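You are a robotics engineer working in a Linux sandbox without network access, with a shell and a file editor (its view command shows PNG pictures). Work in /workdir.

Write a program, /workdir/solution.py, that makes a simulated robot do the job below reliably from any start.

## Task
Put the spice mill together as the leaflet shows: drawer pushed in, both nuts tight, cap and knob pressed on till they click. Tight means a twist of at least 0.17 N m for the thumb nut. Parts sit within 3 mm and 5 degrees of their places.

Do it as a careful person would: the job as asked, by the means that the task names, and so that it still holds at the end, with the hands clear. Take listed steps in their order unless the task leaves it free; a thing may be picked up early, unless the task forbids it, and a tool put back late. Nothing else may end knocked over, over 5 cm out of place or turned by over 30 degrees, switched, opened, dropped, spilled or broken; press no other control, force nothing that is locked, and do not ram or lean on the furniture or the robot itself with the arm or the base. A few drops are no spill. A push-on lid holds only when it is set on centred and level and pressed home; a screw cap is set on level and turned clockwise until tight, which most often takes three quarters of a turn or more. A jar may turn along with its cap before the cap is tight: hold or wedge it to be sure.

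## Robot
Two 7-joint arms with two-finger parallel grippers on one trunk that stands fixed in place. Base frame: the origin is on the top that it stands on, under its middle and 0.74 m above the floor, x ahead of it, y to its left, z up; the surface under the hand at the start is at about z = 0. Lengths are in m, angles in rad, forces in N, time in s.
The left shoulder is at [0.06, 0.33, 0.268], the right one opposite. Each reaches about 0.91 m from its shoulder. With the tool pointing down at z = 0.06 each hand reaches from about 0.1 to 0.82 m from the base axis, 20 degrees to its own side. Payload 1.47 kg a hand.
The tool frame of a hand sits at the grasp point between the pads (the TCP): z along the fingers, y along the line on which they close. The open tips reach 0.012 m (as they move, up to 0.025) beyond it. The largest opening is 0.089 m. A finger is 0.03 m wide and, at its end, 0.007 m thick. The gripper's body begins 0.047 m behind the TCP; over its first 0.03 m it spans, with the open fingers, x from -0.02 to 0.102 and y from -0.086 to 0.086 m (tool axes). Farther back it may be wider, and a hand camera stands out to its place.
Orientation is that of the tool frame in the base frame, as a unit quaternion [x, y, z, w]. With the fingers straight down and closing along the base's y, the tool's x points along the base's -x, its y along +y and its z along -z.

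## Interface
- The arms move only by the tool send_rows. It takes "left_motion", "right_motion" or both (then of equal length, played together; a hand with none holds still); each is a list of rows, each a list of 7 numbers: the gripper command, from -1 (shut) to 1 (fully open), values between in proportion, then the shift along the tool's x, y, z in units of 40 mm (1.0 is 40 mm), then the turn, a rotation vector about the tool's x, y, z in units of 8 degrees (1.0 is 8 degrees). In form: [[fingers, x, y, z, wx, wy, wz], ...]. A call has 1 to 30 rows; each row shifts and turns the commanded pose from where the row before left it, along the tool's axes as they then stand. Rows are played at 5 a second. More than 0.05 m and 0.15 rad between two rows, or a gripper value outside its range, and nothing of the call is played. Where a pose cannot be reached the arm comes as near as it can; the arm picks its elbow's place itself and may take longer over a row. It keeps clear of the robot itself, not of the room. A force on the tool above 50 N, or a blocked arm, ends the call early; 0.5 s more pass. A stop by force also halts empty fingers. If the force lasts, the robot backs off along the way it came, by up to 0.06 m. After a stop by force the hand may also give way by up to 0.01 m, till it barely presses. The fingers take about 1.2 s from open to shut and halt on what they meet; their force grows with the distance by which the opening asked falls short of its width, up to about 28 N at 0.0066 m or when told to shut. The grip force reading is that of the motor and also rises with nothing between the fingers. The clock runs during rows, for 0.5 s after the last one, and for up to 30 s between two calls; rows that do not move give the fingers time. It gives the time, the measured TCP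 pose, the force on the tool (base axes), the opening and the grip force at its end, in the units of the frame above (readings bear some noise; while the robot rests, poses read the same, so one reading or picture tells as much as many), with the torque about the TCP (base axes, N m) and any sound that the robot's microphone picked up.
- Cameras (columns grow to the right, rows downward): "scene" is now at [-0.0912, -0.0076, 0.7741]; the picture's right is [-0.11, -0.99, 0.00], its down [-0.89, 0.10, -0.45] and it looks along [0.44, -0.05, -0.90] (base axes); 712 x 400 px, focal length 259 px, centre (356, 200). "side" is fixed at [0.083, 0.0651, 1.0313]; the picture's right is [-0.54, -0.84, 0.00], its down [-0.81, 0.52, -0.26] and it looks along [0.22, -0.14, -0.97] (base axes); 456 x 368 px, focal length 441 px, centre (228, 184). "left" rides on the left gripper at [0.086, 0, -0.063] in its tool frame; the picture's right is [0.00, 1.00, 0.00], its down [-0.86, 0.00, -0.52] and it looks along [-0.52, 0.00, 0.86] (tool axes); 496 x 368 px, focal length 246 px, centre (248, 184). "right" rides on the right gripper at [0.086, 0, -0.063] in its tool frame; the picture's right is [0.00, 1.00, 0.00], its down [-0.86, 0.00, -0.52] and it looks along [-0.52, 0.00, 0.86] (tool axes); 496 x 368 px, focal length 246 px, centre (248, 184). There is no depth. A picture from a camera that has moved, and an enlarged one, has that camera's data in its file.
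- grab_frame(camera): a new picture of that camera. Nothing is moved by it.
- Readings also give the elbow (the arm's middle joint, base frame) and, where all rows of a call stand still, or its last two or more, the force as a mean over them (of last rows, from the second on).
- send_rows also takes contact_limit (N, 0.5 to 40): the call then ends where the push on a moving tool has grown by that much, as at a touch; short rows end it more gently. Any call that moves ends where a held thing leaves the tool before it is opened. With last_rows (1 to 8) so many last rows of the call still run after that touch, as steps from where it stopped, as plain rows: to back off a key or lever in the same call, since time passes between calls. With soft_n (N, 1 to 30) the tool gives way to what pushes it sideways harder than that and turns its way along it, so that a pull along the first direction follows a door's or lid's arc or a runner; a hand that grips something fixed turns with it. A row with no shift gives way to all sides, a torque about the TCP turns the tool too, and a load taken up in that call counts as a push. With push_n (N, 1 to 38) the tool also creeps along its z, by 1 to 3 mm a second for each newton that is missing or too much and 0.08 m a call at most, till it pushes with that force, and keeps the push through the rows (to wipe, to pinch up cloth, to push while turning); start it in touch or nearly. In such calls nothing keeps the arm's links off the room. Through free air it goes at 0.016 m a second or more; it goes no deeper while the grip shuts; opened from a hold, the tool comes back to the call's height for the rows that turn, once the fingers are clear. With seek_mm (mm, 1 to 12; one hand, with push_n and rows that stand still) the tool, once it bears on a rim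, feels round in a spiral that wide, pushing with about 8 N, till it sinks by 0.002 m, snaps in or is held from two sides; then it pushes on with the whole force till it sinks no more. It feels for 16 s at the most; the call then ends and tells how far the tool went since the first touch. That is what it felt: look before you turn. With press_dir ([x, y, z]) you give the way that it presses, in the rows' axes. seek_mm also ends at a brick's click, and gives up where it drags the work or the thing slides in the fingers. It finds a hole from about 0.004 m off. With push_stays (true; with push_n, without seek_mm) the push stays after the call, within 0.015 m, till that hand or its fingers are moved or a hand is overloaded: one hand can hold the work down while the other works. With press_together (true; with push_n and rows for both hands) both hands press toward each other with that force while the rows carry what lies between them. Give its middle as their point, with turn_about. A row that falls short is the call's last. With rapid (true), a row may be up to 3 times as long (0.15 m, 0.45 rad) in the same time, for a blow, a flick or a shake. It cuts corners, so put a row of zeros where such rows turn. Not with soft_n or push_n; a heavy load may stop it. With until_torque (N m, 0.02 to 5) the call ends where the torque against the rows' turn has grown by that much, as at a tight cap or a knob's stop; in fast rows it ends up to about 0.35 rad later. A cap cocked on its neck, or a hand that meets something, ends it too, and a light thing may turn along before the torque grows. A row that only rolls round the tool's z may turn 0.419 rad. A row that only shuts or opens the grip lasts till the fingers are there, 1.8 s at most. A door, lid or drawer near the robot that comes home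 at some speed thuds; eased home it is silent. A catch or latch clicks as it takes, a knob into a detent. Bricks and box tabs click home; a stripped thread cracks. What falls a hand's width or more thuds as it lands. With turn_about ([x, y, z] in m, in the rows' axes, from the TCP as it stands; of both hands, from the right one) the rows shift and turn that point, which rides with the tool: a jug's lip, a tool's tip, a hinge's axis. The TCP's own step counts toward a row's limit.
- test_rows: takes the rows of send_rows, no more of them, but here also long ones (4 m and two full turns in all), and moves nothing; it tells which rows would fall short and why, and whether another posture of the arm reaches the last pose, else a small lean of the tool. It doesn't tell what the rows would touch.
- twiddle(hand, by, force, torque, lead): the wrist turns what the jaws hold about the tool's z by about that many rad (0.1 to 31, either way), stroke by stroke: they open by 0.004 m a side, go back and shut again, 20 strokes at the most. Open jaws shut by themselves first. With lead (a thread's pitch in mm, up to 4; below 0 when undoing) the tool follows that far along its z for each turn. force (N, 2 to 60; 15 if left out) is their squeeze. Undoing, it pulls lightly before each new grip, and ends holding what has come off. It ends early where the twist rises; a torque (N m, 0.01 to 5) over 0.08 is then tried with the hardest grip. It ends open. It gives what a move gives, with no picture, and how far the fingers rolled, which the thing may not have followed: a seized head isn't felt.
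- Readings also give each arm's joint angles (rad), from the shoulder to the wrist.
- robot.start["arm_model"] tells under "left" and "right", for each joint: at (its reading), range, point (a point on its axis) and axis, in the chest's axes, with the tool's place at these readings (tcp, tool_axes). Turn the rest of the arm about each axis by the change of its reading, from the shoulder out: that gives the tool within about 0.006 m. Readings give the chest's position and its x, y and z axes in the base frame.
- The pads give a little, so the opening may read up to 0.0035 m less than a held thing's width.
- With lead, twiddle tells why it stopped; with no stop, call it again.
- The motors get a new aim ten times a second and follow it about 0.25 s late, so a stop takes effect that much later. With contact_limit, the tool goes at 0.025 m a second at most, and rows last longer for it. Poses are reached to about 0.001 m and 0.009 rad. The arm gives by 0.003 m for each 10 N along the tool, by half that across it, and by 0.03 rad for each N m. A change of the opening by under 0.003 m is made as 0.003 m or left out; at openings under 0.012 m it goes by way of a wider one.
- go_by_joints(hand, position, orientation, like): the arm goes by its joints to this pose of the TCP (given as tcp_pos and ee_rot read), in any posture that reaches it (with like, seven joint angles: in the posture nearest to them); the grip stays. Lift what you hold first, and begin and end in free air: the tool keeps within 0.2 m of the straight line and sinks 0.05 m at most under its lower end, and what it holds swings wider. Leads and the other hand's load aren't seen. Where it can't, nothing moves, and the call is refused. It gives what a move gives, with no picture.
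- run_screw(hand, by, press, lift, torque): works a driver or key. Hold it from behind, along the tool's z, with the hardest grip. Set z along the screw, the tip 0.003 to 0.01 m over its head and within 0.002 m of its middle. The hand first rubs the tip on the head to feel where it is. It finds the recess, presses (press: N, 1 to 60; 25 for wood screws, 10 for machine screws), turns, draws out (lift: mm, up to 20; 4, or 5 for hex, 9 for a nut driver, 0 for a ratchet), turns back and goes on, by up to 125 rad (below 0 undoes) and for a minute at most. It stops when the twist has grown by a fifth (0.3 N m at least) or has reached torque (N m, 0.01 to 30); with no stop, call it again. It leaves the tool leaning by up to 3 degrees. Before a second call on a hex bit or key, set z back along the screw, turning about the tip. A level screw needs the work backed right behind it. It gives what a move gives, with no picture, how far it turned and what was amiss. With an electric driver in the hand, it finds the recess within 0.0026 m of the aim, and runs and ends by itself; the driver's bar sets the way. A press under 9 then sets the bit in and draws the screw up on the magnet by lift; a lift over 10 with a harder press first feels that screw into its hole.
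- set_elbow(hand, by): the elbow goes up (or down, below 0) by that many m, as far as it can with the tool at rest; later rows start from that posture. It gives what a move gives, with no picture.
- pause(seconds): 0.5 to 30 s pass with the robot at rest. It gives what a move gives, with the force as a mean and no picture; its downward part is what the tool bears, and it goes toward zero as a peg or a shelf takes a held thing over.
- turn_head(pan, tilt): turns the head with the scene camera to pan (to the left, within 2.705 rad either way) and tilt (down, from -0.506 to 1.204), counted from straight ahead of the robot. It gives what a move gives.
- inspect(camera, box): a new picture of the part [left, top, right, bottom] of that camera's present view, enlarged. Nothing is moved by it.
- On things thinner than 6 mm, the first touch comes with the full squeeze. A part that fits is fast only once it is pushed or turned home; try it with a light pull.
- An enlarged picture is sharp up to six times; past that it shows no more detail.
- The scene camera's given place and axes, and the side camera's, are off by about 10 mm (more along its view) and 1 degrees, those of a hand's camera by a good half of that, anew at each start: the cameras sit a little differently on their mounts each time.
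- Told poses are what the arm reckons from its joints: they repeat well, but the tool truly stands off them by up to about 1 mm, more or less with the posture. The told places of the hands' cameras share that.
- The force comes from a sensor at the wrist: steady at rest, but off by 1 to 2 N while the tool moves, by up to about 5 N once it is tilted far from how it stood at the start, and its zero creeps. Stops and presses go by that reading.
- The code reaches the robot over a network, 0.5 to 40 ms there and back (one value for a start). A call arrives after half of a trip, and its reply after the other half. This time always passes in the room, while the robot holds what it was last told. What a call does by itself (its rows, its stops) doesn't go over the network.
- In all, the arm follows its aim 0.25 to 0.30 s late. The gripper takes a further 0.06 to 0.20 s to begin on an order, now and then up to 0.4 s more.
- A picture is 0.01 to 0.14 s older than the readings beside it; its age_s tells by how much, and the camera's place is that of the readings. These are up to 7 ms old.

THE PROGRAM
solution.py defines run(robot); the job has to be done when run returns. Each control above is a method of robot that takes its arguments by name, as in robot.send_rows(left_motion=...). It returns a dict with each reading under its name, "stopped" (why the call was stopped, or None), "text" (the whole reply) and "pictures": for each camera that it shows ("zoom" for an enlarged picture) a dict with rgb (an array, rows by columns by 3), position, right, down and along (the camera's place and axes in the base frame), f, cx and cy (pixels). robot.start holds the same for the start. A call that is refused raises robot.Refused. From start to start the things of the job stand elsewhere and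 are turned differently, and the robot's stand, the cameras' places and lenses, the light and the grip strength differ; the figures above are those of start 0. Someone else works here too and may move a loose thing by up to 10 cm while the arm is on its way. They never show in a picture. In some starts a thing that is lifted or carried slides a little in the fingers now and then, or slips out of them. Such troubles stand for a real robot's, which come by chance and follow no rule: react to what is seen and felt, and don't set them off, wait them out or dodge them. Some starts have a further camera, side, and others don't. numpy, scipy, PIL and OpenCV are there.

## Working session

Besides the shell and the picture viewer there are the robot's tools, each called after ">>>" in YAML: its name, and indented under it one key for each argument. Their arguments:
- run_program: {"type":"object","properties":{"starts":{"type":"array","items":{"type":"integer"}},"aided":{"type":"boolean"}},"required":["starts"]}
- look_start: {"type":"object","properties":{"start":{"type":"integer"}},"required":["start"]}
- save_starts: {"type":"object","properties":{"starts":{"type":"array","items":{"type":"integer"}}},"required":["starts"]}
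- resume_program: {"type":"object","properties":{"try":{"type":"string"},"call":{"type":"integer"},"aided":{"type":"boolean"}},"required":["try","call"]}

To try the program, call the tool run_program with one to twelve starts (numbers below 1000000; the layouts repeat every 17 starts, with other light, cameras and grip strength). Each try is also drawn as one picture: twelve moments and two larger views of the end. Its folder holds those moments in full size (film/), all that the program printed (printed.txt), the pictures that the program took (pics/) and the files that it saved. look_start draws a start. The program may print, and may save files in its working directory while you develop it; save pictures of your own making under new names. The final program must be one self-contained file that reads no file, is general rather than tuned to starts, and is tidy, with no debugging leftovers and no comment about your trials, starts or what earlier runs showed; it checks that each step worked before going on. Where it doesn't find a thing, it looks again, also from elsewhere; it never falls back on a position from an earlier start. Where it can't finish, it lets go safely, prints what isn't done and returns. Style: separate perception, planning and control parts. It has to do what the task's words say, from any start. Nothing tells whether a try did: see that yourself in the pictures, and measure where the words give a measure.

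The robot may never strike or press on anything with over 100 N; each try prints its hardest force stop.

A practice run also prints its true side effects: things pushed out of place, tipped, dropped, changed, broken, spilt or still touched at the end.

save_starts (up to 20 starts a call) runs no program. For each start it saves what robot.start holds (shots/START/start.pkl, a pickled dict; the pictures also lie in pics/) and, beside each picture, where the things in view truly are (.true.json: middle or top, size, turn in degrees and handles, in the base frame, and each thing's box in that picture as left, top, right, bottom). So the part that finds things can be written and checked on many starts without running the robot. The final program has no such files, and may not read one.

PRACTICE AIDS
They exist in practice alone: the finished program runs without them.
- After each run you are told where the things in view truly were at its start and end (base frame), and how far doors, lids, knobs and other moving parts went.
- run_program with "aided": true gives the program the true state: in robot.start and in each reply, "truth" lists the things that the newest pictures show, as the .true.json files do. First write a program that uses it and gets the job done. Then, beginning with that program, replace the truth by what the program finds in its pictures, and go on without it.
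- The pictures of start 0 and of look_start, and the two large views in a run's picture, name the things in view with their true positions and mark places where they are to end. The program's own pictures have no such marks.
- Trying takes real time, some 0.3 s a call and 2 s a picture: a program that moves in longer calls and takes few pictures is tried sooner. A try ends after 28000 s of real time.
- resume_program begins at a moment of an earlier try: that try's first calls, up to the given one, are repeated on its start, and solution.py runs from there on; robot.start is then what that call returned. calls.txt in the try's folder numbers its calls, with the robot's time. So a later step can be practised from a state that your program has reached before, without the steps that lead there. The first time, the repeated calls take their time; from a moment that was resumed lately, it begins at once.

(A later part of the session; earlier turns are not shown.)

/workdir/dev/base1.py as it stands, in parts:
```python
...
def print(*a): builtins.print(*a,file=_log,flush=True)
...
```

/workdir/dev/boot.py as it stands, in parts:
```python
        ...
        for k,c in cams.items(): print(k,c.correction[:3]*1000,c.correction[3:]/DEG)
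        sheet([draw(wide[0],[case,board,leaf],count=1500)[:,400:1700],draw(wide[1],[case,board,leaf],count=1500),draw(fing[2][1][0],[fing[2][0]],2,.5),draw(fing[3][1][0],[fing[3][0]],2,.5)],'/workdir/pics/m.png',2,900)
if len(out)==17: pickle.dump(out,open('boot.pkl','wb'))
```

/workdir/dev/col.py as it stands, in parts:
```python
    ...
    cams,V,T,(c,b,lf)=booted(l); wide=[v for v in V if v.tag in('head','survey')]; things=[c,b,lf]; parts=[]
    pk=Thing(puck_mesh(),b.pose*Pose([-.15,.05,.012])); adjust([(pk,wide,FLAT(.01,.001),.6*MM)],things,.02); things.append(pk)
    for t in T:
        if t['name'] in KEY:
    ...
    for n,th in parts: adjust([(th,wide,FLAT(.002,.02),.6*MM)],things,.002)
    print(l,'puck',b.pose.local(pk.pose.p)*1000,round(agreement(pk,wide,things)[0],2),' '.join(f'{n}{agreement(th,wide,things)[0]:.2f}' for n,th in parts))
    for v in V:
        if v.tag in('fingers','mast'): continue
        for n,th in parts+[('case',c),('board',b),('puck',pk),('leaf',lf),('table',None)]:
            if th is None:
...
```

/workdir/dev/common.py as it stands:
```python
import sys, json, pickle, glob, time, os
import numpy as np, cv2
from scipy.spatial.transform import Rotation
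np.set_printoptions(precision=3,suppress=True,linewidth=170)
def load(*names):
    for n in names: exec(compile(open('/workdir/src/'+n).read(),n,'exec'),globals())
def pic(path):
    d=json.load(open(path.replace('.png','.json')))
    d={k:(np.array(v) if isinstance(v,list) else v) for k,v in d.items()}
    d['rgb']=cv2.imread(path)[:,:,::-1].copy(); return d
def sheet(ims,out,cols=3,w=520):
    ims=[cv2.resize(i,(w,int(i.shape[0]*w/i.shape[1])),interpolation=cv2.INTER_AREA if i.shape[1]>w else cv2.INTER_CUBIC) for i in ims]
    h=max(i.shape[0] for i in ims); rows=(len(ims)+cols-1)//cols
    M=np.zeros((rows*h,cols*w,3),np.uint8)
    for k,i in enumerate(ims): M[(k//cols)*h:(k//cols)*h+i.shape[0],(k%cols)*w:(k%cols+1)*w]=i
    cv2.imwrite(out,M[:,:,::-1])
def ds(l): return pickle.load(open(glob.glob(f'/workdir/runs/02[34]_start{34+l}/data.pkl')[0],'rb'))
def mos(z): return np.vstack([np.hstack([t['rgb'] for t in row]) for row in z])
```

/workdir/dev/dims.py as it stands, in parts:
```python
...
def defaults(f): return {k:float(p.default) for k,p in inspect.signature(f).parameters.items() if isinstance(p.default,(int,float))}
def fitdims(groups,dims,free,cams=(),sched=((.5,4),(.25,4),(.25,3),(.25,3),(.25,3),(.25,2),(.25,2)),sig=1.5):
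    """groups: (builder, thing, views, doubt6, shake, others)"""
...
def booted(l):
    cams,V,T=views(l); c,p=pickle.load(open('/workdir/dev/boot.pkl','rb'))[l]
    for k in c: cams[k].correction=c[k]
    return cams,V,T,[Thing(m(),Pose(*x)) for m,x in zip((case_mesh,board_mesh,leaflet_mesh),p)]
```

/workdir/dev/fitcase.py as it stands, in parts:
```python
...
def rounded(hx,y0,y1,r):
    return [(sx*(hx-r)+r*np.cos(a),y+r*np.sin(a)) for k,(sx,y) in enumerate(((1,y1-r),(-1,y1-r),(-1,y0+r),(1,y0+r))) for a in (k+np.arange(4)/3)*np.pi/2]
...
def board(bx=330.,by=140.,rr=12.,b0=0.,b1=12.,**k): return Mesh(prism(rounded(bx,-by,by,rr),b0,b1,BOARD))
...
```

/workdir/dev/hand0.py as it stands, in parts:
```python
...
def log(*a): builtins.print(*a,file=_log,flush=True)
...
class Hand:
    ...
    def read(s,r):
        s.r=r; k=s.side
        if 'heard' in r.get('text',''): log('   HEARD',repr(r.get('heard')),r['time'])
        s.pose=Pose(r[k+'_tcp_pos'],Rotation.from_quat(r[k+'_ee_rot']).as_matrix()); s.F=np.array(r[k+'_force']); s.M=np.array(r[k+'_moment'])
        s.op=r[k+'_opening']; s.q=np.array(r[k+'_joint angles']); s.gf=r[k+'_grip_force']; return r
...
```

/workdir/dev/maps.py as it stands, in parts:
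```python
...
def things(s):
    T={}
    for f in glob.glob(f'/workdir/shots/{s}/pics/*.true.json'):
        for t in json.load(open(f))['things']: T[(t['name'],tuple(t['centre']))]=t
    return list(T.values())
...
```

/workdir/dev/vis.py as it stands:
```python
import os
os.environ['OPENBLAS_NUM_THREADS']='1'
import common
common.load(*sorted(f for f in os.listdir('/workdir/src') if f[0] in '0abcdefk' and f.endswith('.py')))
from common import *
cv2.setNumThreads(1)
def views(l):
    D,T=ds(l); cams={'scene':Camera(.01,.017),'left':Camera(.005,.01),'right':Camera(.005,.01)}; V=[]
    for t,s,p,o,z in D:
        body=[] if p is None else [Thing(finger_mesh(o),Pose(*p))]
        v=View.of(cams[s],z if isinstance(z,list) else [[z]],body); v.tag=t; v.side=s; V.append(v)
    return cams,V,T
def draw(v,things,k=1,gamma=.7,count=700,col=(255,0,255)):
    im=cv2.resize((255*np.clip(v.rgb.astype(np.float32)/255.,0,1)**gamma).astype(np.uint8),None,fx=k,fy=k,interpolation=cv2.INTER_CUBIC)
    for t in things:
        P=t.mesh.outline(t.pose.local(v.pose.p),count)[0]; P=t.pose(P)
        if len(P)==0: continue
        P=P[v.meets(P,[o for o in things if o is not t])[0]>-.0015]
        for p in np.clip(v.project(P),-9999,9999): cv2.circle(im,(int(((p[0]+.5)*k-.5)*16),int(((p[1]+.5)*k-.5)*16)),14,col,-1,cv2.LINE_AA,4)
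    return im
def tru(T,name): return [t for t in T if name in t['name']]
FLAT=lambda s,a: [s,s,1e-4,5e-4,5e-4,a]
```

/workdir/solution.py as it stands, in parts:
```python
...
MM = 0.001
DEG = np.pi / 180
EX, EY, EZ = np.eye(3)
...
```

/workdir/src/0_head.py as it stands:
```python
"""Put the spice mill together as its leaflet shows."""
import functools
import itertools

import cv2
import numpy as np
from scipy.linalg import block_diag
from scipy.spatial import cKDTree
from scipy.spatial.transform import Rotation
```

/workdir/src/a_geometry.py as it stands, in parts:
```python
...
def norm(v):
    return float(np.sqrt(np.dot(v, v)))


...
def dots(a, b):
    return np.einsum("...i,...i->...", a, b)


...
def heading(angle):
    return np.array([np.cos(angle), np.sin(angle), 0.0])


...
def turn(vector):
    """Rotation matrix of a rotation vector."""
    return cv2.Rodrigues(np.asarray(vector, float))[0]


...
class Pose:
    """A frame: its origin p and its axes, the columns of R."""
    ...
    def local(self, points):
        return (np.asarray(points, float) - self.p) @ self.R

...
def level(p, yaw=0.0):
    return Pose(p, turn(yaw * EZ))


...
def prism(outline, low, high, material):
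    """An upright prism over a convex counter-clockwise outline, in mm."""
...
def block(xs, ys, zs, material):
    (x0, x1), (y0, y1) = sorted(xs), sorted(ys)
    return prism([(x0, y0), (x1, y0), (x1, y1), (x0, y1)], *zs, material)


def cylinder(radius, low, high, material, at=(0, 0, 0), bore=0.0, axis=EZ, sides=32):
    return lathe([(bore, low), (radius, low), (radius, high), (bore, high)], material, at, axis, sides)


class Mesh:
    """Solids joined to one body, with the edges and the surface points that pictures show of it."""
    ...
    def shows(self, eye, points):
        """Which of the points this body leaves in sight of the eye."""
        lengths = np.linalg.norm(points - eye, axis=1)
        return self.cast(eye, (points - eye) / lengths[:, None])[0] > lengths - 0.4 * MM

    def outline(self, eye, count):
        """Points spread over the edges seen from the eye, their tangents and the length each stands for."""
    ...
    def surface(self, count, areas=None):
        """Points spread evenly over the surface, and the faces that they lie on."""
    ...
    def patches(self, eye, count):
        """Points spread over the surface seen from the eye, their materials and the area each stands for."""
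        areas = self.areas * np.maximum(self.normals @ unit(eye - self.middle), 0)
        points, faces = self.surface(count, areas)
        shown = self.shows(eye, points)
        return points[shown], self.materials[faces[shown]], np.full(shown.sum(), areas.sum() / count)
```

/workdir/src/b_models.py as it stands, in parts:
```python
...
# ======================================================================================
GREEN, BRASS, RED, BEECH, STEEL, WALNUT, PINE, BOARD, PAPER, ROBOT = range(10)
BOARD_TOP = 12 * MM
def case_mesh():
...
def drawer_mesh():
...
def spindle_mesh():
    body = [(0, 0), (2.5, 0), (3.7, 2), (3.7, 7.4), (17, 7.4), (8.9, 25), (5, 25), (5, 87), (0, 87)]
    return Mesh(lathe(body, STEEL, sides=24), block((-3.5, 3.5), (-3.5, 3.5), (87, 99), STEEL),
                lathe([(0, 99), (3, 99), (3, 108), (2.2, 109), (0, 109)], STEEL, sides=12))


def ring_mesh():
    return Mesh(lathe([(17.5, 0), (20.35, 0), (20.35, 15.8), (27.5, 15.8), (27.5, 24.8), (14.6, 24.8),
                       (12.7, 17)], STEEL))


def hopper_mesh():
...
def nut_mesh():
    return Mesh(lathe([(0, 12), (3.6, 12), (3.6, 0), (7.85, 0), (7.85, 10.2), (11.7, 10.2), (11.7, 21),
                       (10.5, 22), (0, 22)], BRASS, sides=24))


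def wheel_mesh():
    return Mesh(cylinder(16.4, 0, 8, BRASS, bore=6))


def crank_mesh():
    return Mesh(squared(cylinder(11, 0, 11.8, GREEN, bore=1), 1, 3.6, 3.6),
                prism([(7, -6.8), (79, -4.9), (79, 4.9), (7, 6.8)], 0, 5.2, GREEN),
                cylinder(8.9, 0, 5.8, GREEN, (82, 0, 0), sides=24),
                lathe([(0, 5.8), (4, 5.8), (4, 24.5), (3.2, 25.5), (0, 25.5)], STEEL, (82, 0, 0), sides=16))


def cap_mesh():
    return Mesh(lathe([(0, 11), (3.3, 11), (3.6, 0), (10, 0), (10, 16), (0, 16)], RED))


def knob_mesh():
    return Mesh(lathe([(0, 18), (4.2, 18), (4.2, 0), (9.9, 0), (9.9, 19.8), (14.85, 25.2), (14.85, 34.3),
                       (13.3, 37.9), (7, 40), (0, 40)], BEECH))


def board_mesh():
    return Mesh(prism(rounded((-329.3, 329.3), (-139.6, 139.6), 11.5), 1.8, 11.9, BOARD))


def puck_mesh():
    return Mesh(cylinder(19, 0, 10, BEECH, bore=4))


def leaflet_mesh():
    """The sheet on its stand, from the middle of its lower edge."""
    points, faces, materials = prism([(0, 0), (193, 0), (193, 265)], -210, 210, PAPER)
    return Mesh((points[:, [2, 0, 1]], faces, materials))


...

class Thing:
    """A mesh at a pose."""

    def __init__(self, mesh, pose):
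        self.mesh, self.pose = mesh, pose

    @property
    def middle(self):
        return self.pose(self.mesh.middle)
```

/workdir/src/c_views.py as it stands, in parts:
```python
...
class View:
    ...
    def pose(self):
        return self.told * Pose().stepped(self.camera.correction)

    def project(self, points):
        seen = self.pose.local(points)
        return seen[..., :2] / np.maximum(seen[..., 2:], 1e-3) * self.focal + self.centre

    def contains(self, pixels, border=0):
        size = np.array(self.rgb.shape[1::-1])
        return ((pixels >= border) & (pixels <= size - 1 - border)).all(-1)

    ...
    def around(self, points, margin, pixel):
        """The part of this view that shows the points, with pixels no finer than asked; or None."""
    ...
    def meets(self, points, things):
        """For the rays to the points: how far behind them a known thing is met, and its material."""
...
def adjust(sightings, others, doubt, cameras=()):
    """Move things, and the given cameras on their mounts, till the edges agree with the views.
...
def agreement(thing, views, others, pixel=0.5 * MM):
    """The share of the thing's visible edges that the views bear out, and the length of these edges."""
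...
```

```bash
cd /workdir; cat > dev/t.py <<'E'
from dims import *
def puck(r=19.,h=10.,bore=4.,**k): return Mesh(cylinder(r,0,h,BEECH,bore=bore))
G=[]
for l in (0,3,6,7,11,15):
    cams,V,T,(c,b,lf)=booted(l); vs=[v for v in V if v.tag in('head','survey','case')]
    best=max((( agreement(Thing(puck(),b.pose*Pose([x,y,.012])),vs[:2],[c],1*MM)[0],x,y) for x in np.arange(-.17,-.12,.003) for y in np.arange(.03,.08,.003)))
    pk=Thing(puck(),b.pose*Pose([*best[1:],.012])); adjust([(pk,vs,FLAT(.01,.001),.6*MM)],[c],.003); G.append((puck,pk,vs,FLAT(.01,.001),.6*MM,[c],b))
d=defaults(puck); fitdims([g[:6] for g in G],d,list(d))
for g in G: print(g[6].pose.local(g[1].pose.p)*1000,agreement(g[1],g[2],g[5]))
E
cd dev; python3 t.py
```

```text
r=20.07(0.03) h=9.53(0.13) bore=4.38(0.06)
[-159.485   59.181   12.006] (np.float64(0.7715766222686972), np.float64(1.4339275925349462))
[-160.341   59.792   12.01 ] (np.float64(0.8349427371785515), np.float64(1.4577095435599388))
[-154.825   60.052   12.006] (np.float64(0.4108751652669497), np.float64(1.3969515894934441))
[-159.984   59.04    12.003] (np.float64(0.8230825606380876), np.float64(1.7204444281186217))
[-160.228   59.312   12.008] (np.float64(0.7575153459224894), np.float64(1.311766612556073))
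[-160.042   60.164   12.007] (np.float64(0.7694318807799068), np.float64(1.7785847109608595))
```

```bash
cd /workdir; python3 - <<'E'
s=open('src/b_models.py').read()
i=s.index('def board_mesh'); j=s.index('def leaflet_mesh')
s=s[:i]+'''def board_mesh():
    """The board, with the wooden rest that is fixed to it."""
    return Mesh(prism(rounded((-329.3, 329.3), (-139.6, 139.6), 11.5), 1.8, 11.9, BOARD),
                cylinder(20, 12, 21.7, BEECH, (-160, 60, 0), bore=4.4))


'''+s[j:]
open('src/b_models.py','w').write(s)
s=open('dev/col.py').read()
s=s.replace("    pk=Thing(puck_mesh(),b.pose*Pose([-.15,.05,.012])); adjust([(pk,wide,FLAT(.01,.001),.6*MM)],things,.02); things.append(pk)\n","").replace("print(l,'puck',b.pose.local(pk.pose.p)*1000,round(agreement(pk,wide,things)[0],2),","(l,").replace("('puck',pk),","")
open('dev/col.py','w').write(s)
E
cd dev; python3 boot.py $(seq 0 16) >/dev/null; python3 col.py; cat > t.py <<'E'
from vis import *
O=pickle.load(open('col.pkl','rb')); N='GREEN BRASS RED BEECH STEEL WALNUT PINE BOARD PAPER ROBOT TABLE'.split()
wb={};lv={}
for l,side,tag,vid,n,M,C in O:
    if n=='board' and (M==BOARD).sum()>20:
        m=np.median(C[M==BOARD],0); wb.setdefault((l,side),[]).append(m/m[1]); lv[l,vid]=m[1]
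print('per-camera spread',np.mean([np.std(w,0) for w in wb.values()],0),'between',np.mean([np.mean(w,0) for w in wb.values()],0),np.std([np.mean(w,0) for w in wb.values()],0),'level',np.percentile(list(lv.values()),[1,10,50,90,99]))
wb={k:np.median(w,0) for k,w in wb.items()}; ref=np.mean(list(wb.values()),0)
S={}
for l,side,tag,vid,n,M,C in O:
    if (l,vid) not in lv or n=='leaf': continue
    C=C/wb[l,side]*ref
    for m in set(M): S.setdefault(N[m]+('' if m!=BEECH else n),[]).append(np.c_[C[M==m],np.full((M==m).sum(),lv[l,vid])])
S={k:np.vstack(v) for k,v in S.items()}; pickle.dump(S,open('colS.pkl','wb'))
ims=[]
for k,X in S.items():
    L=np.log(X[:,:3]+8); a=L[:,0]-L[:,1]; b=L[:,1]-L[:,2]; g=L[:,1]-np.log(X[:,3]+8)
    def h(x,y,rx,ry):
        H=np.histogram2d(y,x,(100,100),(ry,rx))[0][::-1]; H=(255*(H/H.max())**.4).astype(np.uint8); H=cv2.resize(H,(240,240),interpolation=0); H=cv2.applyColorMap(H,cv2.COLORMAP_JET)[:,:,::-1].copy()
        for v in np.arange(-3,3,.5):
            xx=int((v-rx[0])/(rx[1]-rx[0])*240); yy=int(240-(v-ry[0])/(ry[1]-ry[0])*240); cv2.line(H,(xx,0),(xx,240),(120,120,120) if v else (255,255,255)); cv2.line(H,(0,yy),(240,yy),(120,120,120) if v else (255,255,255))
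        return H
    im=np.hstack([h(a,b,(-.6,1.9),(-.4,2.1)),h(a,g,(-.6,1.9),(-2.7,.8))]); cv2.putText(im,k,(100,20),0,.7,(255,255,255),2); ims.append(im)
sheet(ims,'/workdir/pics/m.png',3,480)
E
python3 t.py
```

```text
per-camera spread [0.005 0.    0.007] between [1.152 1.    0.798] [0.043 0.    0.028] level [ 84.434 101.943 125.429 153.583 177.625]
```

View /workdir/pics/m.png

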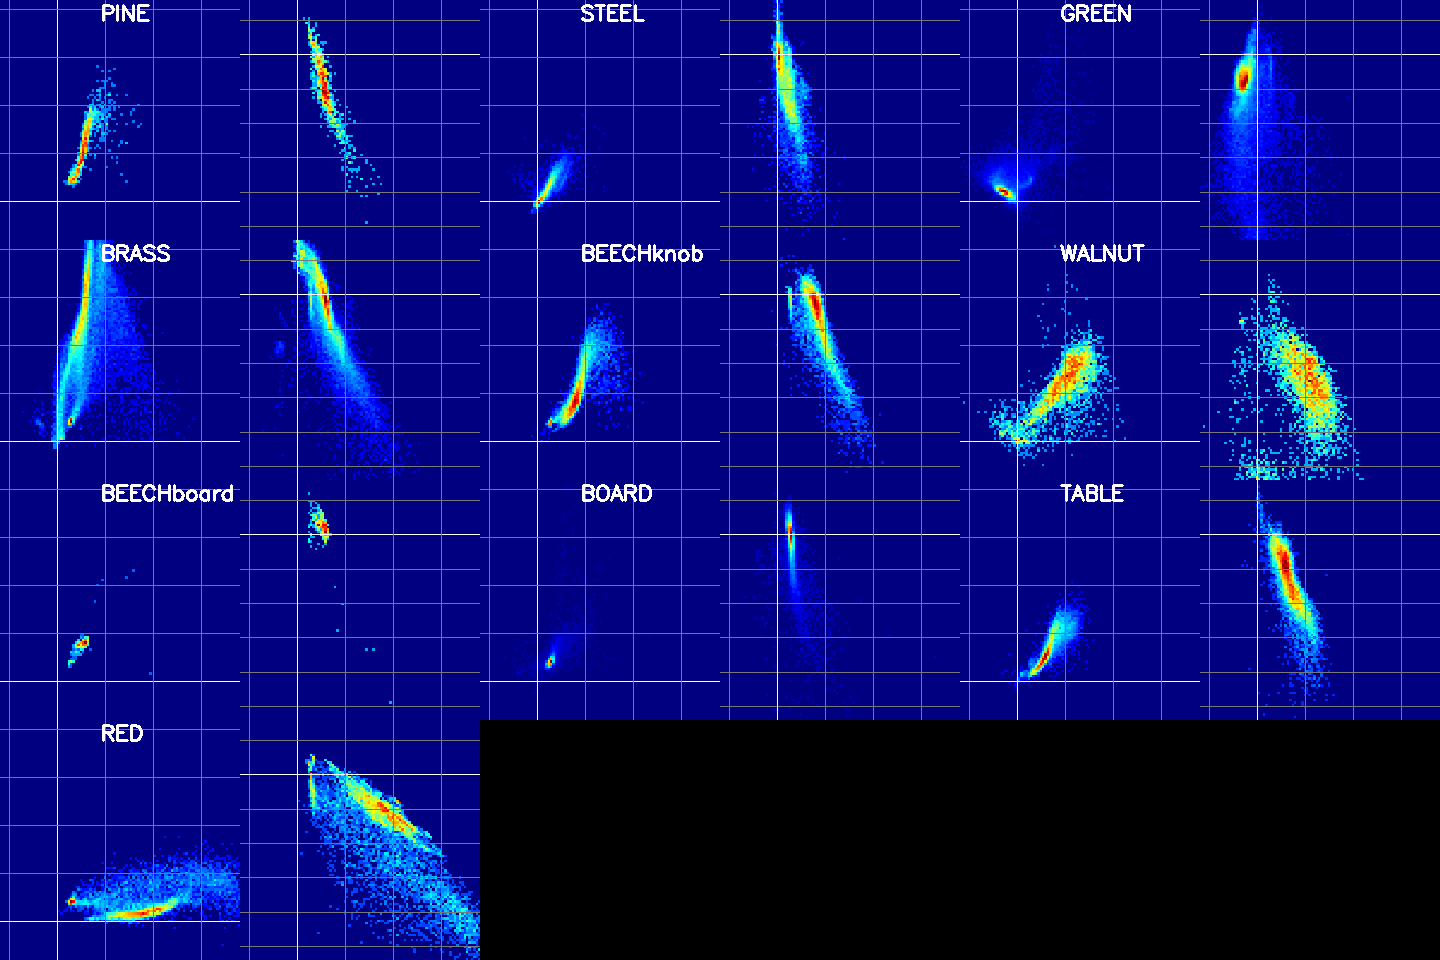

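```bash
cd /workdir/dev; cat > t.py <<'E'
from vis import *
S=pickle.load(open('colS.pkl','rb'))
for k,X in S.items():
    C=X[:,:3]/X[:,3:]*125; y=C.sum(1); out=[]
    for q in(3,15,40,65,88,98):
        lo,hi=np.percentile(y,[max(q-2,0),q+1.9]); Z=C[(y>=lo)&(y<=hi)]; L=np.log(Z+10); mad=lambda v:1.48*np.median(abs(v-np.median(v)))
        out.append(f"({','.join(str(int(v)) for v in np.median(Z,0))})[{mad(L[:,0]-L[:,1]):.2f} {mad(L[:,1]-L[:,2]):.2f}]")
    print(k,' '.join(out))
E
python3 t.py
```

```text
PINE (43,20,3)[0.08 0.16] (70,45,14)[0.05 0.12] (94,68,31)[0.03 0.09] (120,90,49)[0.03 0.13] (156,126,89)[0.03 0.10] (204,173,132)[0.02 0.04]
STEEL (24,18,10)[0.08 0.15] (51,42,30)[0.05 0.10] (77,69,59)[0.06 0.09] (105,101,97)[0.04 0.06] (138,135,133)[0.02 0.03] (192,190,188)[0.01 0.02]
GREEN (5,7,3)[0.15 0.16] (38,45,34)[0.11 0.08] (65,78,68)[0.03 0.02] (75,88,78)[0.04 0.02] (91,104,94)[0.06 0.03] (136,141,131)[0.04 0.04]
BRASS (46,21,0)[0.15 0.26] (87,54,4)[0.07 0.43] (141,102,14)[0.03 0.39] (179,139,40)[0.05 0.29] (236,205,85)[0.08 0.31] (271,263,205)[0.03 0.25]
BEECHknob (44,17,3)[0.11 0.17] (79,43,12)[0.07 0.18] (126,79,39)[0.05 0.21] (160,106,67)[0.04 0.09] (185,129,88)[0.05 0.10] (215,155,115)[0.05 0.07]
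WALNUT (0,0,0)[0.07 0.04] (24,9,2)[0.12 0.13] (48,23,7)[0.13 0.15] (61,34,13)[0.13 0.19] (78,50,25)[0.13 0.24] (98,81,64)[0.12 0.13]
BEECHboard (133,111,72)[0.11 0.14] (170,127,81)[0.04 0.02] (185,140,91)[0.04 0.03] (196,147,97)[0.03 0.03] (212,166,108)[0.06 0.03] (235,190,130)[0.05 0.08]
BOARD (63,50,32)[0.05 0.08] (112,96,75)[0.01 0.03] (138,119,95)[0.01 0.02] (151,132,106)[0.01 0.02] (167,147,119)[0.02 0.02] (194,171,140)[0.02 0.02]
TABLE (35,18,7)[0.10 0.13] (61,36,18)[0.07 0.12] (79,54,32)[0.05 0.15] (104,77,58)[0.04 0.07] (126,99,81)[0.06 0.07] (151,125,108)[0.06 0.06]
RED (51,6,2)[0.49 0.15] (89,14,6)[0.38 0.09] (155,56,48)[0.24 0.06] (181,70,63)[0.22 0.04] (193,94,88)[0.17 0.04] (205,136,122)[0.26 0.04]
```

```bash
cd /workdir; python3 - <<'E'
s=open('src/b_models.py').read()
s=s.replace("GREEN, BRASS, RED, BEECH, STEEL, WALNUT, PINE, BOARD, PAPER, ROBOT = range(10)","GREEN, BRASS, RED, BEECH, STEEL, WALNUT, PINE, BOARD, PAPER, ROBOT, TABLE = range(11)")
s=s[:s.index('class Thing')]+'''def mast_mesh():
    return Mesh(cylinder(48, 0, 50, ROBOT, sides=12), block((-45, 60), (-30, 30), (50, 180), ROBOT),
                cylinder(20, 180, 700, ROBOT, sides=8))


def pedestal_mesh():
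    return Mesh(cylinder(64, 0, 10, ROBOT, sides=16), cylinder(47, 10, 200, ROBOT, sides=12))


class Kind:
    """A kind of thing. Its lump is the ball (middle and radius in mm) that shows best from afar."""

    def __init__(self, name, mesh, lump, radius, is_round=False, tips=True):
        self.name, self.mesh, self.is_round, self.tips = name, mesh, is_round, tips
        self.lump, self.radius = np.array(lump) * MM, radius * MM
        self.points = np.vstack([mesh.points, mesh.surface(int(mesh.areas.sum() / (4 * MM) ** 2) + 1)[0]])


CUTTING_BOARD = Kind("board", board_mesh(), (0, 0, 12), 140, tips=False)
LEAFLET = Kind("leaflet", leaflet_mesh(), (0, 96, 132), 140, tips=False)
CASE = Kind("case", case_mesh(), (0, 0, 70), 60, tips=False)
DRAWER = Kind("drawer", drawer_mesh(), (0, 44, 20), 42)
SPINDLE = Kind("spindle", spindle_mesh(), (0, 0, 15), 14, is_round=True)
RING = Kind("burr ring", ring_mesh(), (0, 0, 16), 24, is_round=True)
HOPPER = Kind("hopper", hopper_mesh(), (0, 0, 28), 34)
NUT = Kind("thumb nut", nut_mesh(), (0, 0, 14), 11, is_round=True)
WHEEL = Kind("setting wheel", wheel_mesh(), (0, 0, 4), 15, is_round=True)
CRANK = Kind("crank", crank_mesh(), (0, 0, 6), 11)
CAP = Kind("cap", cap_mesh(), (0, 0, 8), 10, is_round=True)
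KNOB = Kind("knob", knob_mesh(), (0, 0, 28), 14, is_round=True)


class Thing:
    """A mesh at a pose."""

    def __init__(self, mesh, pose, kind=None):
        self.mesh, self.pose, self.kind = mesh, pose, kind

    @classmethod
    def of(cls, kind, pose):
        return cls(kind.mesh, pose, kind)

    @property
    def middle(self):
        return self.pose(self.mesh.middle)


def ground(points, things):
    """The height of what bears loose things under each point."""
    height = np.zeros(np.shape(points)[:-1])
    for thing in things:
        if thing.kind in (CUTTING_BOARD, CASE):
            x, y = np.moveaxis((points[..., :2] - thing.pose.p[:2]) @ thing.pose.R[:2, :2], -1, 0) / MM
            if thing.kind is CASE:
                top = (abs(x) < 84) * (abs(y) < 56) * (BOARD_TOP + 78 * MM)
            else:
                top = (abs(x) < 330) * (abs(y) < 140) * BOARD_TOP + (np.hypot(x + 160, y - 60) < 20) * 10 * MM
            height = np.maximum(height, top)
    return height
'''
open('src/b_models.py','w').write(s)
E
cat > src/d_finding.py <<'E'
# ======================================================================================
# Perception: finding things by their colours and edges
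# ======================================================================================
# Each material from shade to gleam, and how widely its red and its yellow tint spread.
PALETTE = {
    GREEN: ((0.04, 0.04), [(8, 13, 7), (33, 43, 34), (63, 78, 68), (91, 106, 95), (132, 141, 135)]),
    BRASS: ((0.06, 0.30), [(46, 21, 0), (87, 54, 4), (141, 102, 12), (185, 145, 35), (236, 205, 75), (255, 250, 170)]),
    RED: ((0.25, 0.10), [(51, 6, 2), (95, 12, 6), (155, 45, 38), (185, 72, 64), (215, 110, 100)]),
    BEECH: ((0.05, 0.12), [(50, 19, 3), (85, 43, 12), (130, 77, 35), (162, 105, 64), (188, 130, 88), (215, 155, 115)]),
    STEEL: ((0.04, 0.05), [(26, 21, 14), (51, 44, 35), (77, 71, 63), (105, 101, 98), (140, 137, 136), (230, 230, 230)]),
    WALNUT: ((0.11, 0.14), [(4, 2, 1), (24, 9, 2), (48, 22, 7), (63, 33, 12), (82, 48, 22)]),
    PINE: ((0.04, 0.10), [(43, 22, 3), (70, 45, 14), (94, 68, 31), (120, 90, 49), (160, 128, 85), (204, 173, 128)]),
    BOARD: ((0.02, 0.03), [(45, 35, 21), (80, 66, 47), (112, 96, 75), (145, 126, 101), (205, 181, 149)]),
    PAPER: ((0.03, 0.04), [(125, 123, 113), (190, 188, 178), (255, 255, 250)]),
    ROBOT: ((0.05, 0.06), [(12, 11, 11), (45, 42, 44), (75, 70, 74)]),
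    TABLE: ((0.06, 0.08), [(25, 12, 5), (61, 35, 17), (80, 53, 32), (104, 76, 56), (126, 99, 81), (151, 127, 112)]),
}
BOARD_TINT = np.array([1.152, 1.0, 0.798])
COLOUR_LOW, COLOUR_STEP, COLOUR_BINS = np.array([-0.7, -0.5, 2.3]), np.array([0.025, 0.025, 0.14]), (100, 110, 26)
DIRECTIONS = 8
EYES = np.array([heading(2.399963 * k) * np.sqrt(1 - z * z) + z * EZ
                 for k, z in enumerate(np.linspace(-0.998, 0.998, 400))])
TABLE_X, TABLE_Y = (-0.08, 0.70), (-0.62, 0.62)


def colour_bins(rgb):
    r, g, b = np.moveaxis(np.log(np.maximum(rgb, 0) + 10), -1, 0)
    bins = np.rint((np.stack([r - g, g - b, g], -1) - COLOUR_LOW) / COLOUR_STEP).astype(int)
    return np.ravel_multi_index(np.moveaxis(bins, -1, 0), COLOUR_BINS, mode="clip")


@functools.cache
def colour_table():
    """For each colour and material a vote, from -1 (some other material) to 1 (this one)."""
    likely = []
    for spread, shades in PALETTE.values():
        path = np.vstack([np.linspace(a, b, 20) for a, b in zip(shades, shades[1:])])
        counts = np.bincount(colour_bins(path), minlength=np.prod(COLOUR_BINS)).reshape(COLOUR_BINS) / len(path)
        blur = np.r_[spread, 0.22] / COLOUR_STEP
        likely.append((gaussian_filter(counts, blur) + 0.2 * gaussian_filter(counts, blur + [3, 4, 1])).ravel())
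    likely = np.array(likely, np.float32).T
    rivals = np.stack([np.delete(likely, m, 1).max(1) for m in PALETTE], 1)
    return np.clip(np.log((likely + 1e-6) / (rivals + 1e-6)) / 2 + 0.25, -1, 1)


def colour_votes(view, rgb):
    return colour_table()[colour_bins(rgb / view.camera.cast)]


def colours_at(view, points):
    pixels = np.rint(view.project(points)).astype(int)
    inside = view.contains(pixels)
    return view.rgb[pixels[:, 1] * inside, pixels[:, 0] * inside].astype(np.float32), inside


def balance_colours(views, board, others):
    """Learn each camera's colour cast from the board."""
    points = board.pose(board.mesh.patches(EZ, 600)[0])
    for camera in {view.camera for view in views}:
        seen = np.vstack([colours_at(view, points[view.shows(points, others)])[0]
                          for view in views if view.camera is camera])
        if len(seen) > 50:
            camera.cast = (np.median((seen + 1) / (seen[:, 1:2] + 1), 0) / BOARD_TINT).astype(np.float32)


class Clues:
    """A piece of a view as layers: edges by their direction, then the votes for each material."""

    def __init__(self, view, others, slack):
        self.view = view
        gx, gy = (cv2.Sobel(view.tones, -1, *order, scale=1 / 8) for order in ((1, 0), (0, 1)))
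        angle = np.arctan2(2 * dots(gx, gy), dots(gx, gx) - dots(gy, gy)) / 2
        strength = np.clip((np.sqrt(dots(gx, gx) + dots(gy, gy)) - 0.006) / 0.02, 0, 1)
        edges = strength[..., None] * np.cos(angle[..., None] - np.arange(DIRECTIONS) * np.pi / DIRECTIONS) ** 6
        if slack:
            edges = cv2.GaussianBlur(cv2.dilate(edges, np.ones((2 * slack + 1,) * 2)), (0, 0), slack)
        votes = colour_votes(view, cv2.GaussianBlur(view.rgb, (0, 0), 0.6))
        height, width = angle.shape
        v, u = np.mgrid[1:height + 2:3, 1:width + 2:3].reshape(2, -1)
        ahead = np.c_[(np.c_[u, v] - view.centre) / view.focal, np.ones(len(u))]
        behind, material = view.meets(view.pose(ahead), [*others, *view.body])
        depth = 1 + behind / np.linalg.norm(ahead, axis=1)
        cell = np.arange(height)[:, None] // 3 * len(set(u)) + np.arange(width) // 3
        material = material[cell, None]
        explained = (material == np.arange(len(PALETTE))) | (material == PAPER)
        layers = np.dstack([edges - 0.35, np.where(explained, np.minimum(votes, 0), votes)])
        self.layers = np.pad(layers.astype(np.float32), ((1, 1), (1, 1), (0, 0)))
        self.depth = np.pad(depth[cell], 1).astype(np.float32)

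    def score(self, kind, turns, lumps):
        """How well the thing is borne out, for each turn (first index) and each place of its lump."""
        view, centre = self.view, lumps.mean(1)
        toward = np.einsum("mi,mij->mj", view.pose.p - centre, turns)
        points, tangents, layer, weight = map(np.array, zip(*(template(kind, k) for k in (toward @ EYES.T).argmax(1))))
        points = points @ turns.transpose(0, 2, 1) + centre[:, None]
        pixels = view.project(points)
        along = view.project(points + tangents @ turns.transpose(0, 2, 1)) - pixels
        direction = np.rint(np.arctan2(along[..., 0], -along[..., 1]) * DIRECTIONS / np.pi).astype(int) % DIRECTIONS
        layer = np.where(layer < 0, direction, layer + DIRECTIONS)
        shifts = view.project(lumps) - view.project(centre)[:, None]
        height, width, count = self.layers.shape
        u, v = (np.clip((pixels[:, None, :, k] + shifts[:, :, None, k] + 1.5).astype(np.int32), 0, size - 1)
                for k, size in enumerate((width, height)))
        cell = v * width + u
        shown = self.depth.ravel()[cell] > view.pose.local(points)[:, None, :, 2] - 0.3 * kind.radius
        return np.einsum("mkn,mn->mk", self.layers.ravel()[cell * count + layer[:, None]] * shown, weight)


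@functools.cache
def template(kind, eye):
    """Points on the edges and the surface of a thing as one of the EYES sees them, about its lump."""
    eye = kind.lump + EYES[eye] * (0.3 + kind.radius)
    edge, tangents, lengths = kind.mesh.outline(eye, 130)
    face, materials, areas = kind.mesh.patches(eye, 60)
    rows = np.zeros((150, 8), np.float32)
    found = np.r_[np.c_[face - kind.lump, 0 * face, materials, areas / (0.7 * kind.radius)],
                  np.c_[edge - kind.lump, 0.1 * tangents, -np.ones(len(edge)), lengths]][:len(rows)]
    rows[:len(found)] = found
    return rows[:, :3], rows[:, 3:6], rows[:, 6].astype(np.int32), rows[:, 7]


@functools.cache
def turns_of(kind, widest):
    """The ways in which a thing may lie, tilted by up to the widest angle."""
    step = max(0.3 * kind.radius / np.linalg.norm(kind.mesh.points - kind.lump, axis=1).max(), 6 * DEG)
    spins = [0] if kind.is_round else np.linspace(0, 2 * np.pi, int(2 * np.pi / step), endpoint=False)
    lean = np.pi / 2 / np.ceil(np.pi / 2 / step) if kind.is_round else 18 * DEG
    return np.array([turn(tilt * heading(way)) @ turn(spin * EZ)
                     for tilt in np.arange(0, widest + 0.01, lean)
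                     for way in np.linspace(0, 2 * np.pi, int(2 * np.pi * np.sin(tilt) / lean + 1), endpoint=False)
                     for spin in spins], np.float32)


def likely_spots(kind, views, others, count, xs=TABLE_X, ys=TABLE_Y):
    """Places where the views show the colours of the thing's lump, the best first."""
    step = kind.radius / 3.5
    cells = np.stack(np.meshgrid(np.arange(*xs, step), np.arange(*ys, step), [0.0], indexing="ij"), -1)[:, :, 0]
    cells[..., 2] = ground(cells, others) + kind.lump[2]
    points, total = cells.reshape(-1, 3), 0
    materials = np.unique(kind.mesh.materials[np.linalg.norm(kind.mesh.points[kind.mesh.faces].mean(1) - kind.lump,
                                                             axis=1) < 2 * kind.radius])
    for view in views:
        rgb, inside = colours_at(view, points)
        votes = np.maximum(colour_votes(view, rgb)[:, materials].max(1), -0.3) * inside
        lit = np.flatnonzero(votes > 0)
        behind, material = view.meets(points[lit], [*others, *view.body])
        votes[lit[(behind < 0) | np.isin(material, [*materials, PAPER])]] = 0
        total = total + votes
    total = gaussian_filter(total.reshape(cells.shape[:2]), 2, mode="constant").ravel()
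    spots = []
    while len(spots) < count and total.max() > 0:
        spots.append(points[total.argmax()])
        total[np.linalg.norm(points[:, :2] - spots[-1][:2], axis=1) < 1.1 * kind.radius] = 0
    return spots


def clues_about(points, margin, pixel, views, others, slack):
    return [Clues(piece, others, slack) for view in views if (piece := view.around(points, margin, pixel))]


def guesses_at(kind, spot, views, others, widest, count):
    """The poses about a spot that the views bear out best, each with its score; no two alike."""
    reach = np.linalg.norm(kind.mesh.points - kind.lump, axis=1).max()
    clues = clues_about(spot, 1.3 * (reach + 0.6 * kind.radius), kind.radius / 13, views, others, 1)
    shifts = np.array([(x, y, 0) for x in range(-3, 4) for y in range(-3, 4)]) * 0.2 * kind.radius
    feet = kind.points[np.linspace(0, len(kind.points) - 1, 120).astype(int)] - kind.lump
    turns, best = turns_of(kind, widest), []
    for some in np.array_split(turns, len(turns) // 100 + 1):
        lumps = np.tile(spot * [1, 1, 0] + shifts, (len(some), 1, 1))
        points = lumps[:, :, None] + (feet @ some.transpose(0, 2, 1))[:, None]
        lumps[..., 2] = (ground(points if kind.tips else lumps[:, :, None], others) - points[..., 2]).max(2)
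        scores = sum((clue.score(kind, some, lumps) for clue in clues), np.zeros(lumps.shape[:2]))
        best += [(score.max(), Pose(lump[score.argmax()] - R @ kind.lump, R))
                 for score, lump, R in zip(scores, lumps, some)]
    guesses, axes = [], slice(2 if kind.is_round else 0, 3)
    for score, pose in sorted(best, key=lambda guess: -guess[0]):
        if all(dots(pose.R.T[axes], other.R.T[axes]).min() < np.cos(35 * DEG) for _, other in guesses):
            guesses.append((score, pose))
            if len(guesses) == count:
                break
    return guesses


def loose_doubt(kind, shift, angle):
    """Doubts of a pose that may be off by so much; what cannot tip stays level on its ground."""
    return np.repeat([shift, angle], 3) if kind.tips else np.array([shift, shift, 1e-4, 5e-4, 5e-4, angle])


def merit(thing, views, others):
    """The score of a fitted thing, less what it floats over or sinks into the ground."""
    kind, points = thing.kind, thing.pose(thing.kind.points)
    clues = clues_about(thing.pose(thing.mesh.corners), 5 * MM, kind.radius / 30, views, others, 0)
    score = sum(clue.score(kind, thing.pose.R[None], thing.pose(kind.lump)[None, None])[0, 0] for clue in clues)
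    gap = abs(np.percentile(points[:, 2] - ground(points, others), 1)) if kind.tips else 0
    return score / kind.radius - max(gap / MM - 2, 0) * 0.3 * len(clues)


def clashes(thing, others):
    """Whether the thing's lump lies where some other thing is."""
    lump = thing.pose(thing.kind.lump)
    return any(np.linalg.norm(other.kind.points - other.pose.local(lump), axis=1).min() < 0.25 * thing.kind.radius
               for other in others if other.kind and other.kind.tips)


def find(kind, views, others, spots, widest=np.pi, count=6):
    """Fitted things of a kind at the spots, with their merit, the best first."""
    guesses = [guess for spot in spots for guess in guesses_at(kind, spot, views, others, widest * kind.tips, 4)]
    found = []
    for _, pose in sorted(guesses, key=lambda guess: -guess[0])[:count]:
        thing = Thing.of(kind, pose if kind.tips else level(pose.p * [1, 1, 0] + BOARD_TOP * (kind is CASE) * EZ, pose.yaw))
        adjust([(thing, views, loose_doubt(kind, 0.3 * kind.radius, 0.2), 0.5 * MM)], others, 0.25 * kind.radius)
        if not clashes(thing, others):
            found.append((merit(thing, views, others), thing))
    return sorted(found, key=lambda entry: -entry[0])
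E
sed -i 's/^from scipy.spatial import cKDTree/from scipy.ndimage import gaussian_filter\nfrom scipy.spatial import cKDTree/' src/0_head.py
cat > dev/t.py <<'E'
from dims import *
def show(l):
    cams,V,T,(c,b,lf)=booted(l); wide=[v for v in V if v.tag in('head','survey')]; balance_colours(wide,b,[c])
    col=np.array([(0,160,0),(255,220,0),(255,0,0),(255,120,40),(150,150,255),(90,30,0),(200,200,100),(230,210,180),(255,255,255),(40,40,40),(110,80,70)])
    out=[]
    for v in wide[:2]:
        vt=colour_votes(v,cv2.GaussianBlur(v.rgb.astype(np.float32),(0,0),.6)); im=col[vt.argmax(2)].astype(np.uint8); out.append(im[:,500:1640] if v.tag=='head' else im)
    return out
sheet(show(3)+show(8)+show(2),'/workdir/pics/m.png',2,800)
E
cd dev; time python3 t.py
```

```text
real	0m2.008s
user	0m1.576s
sys	0m0.428s
```

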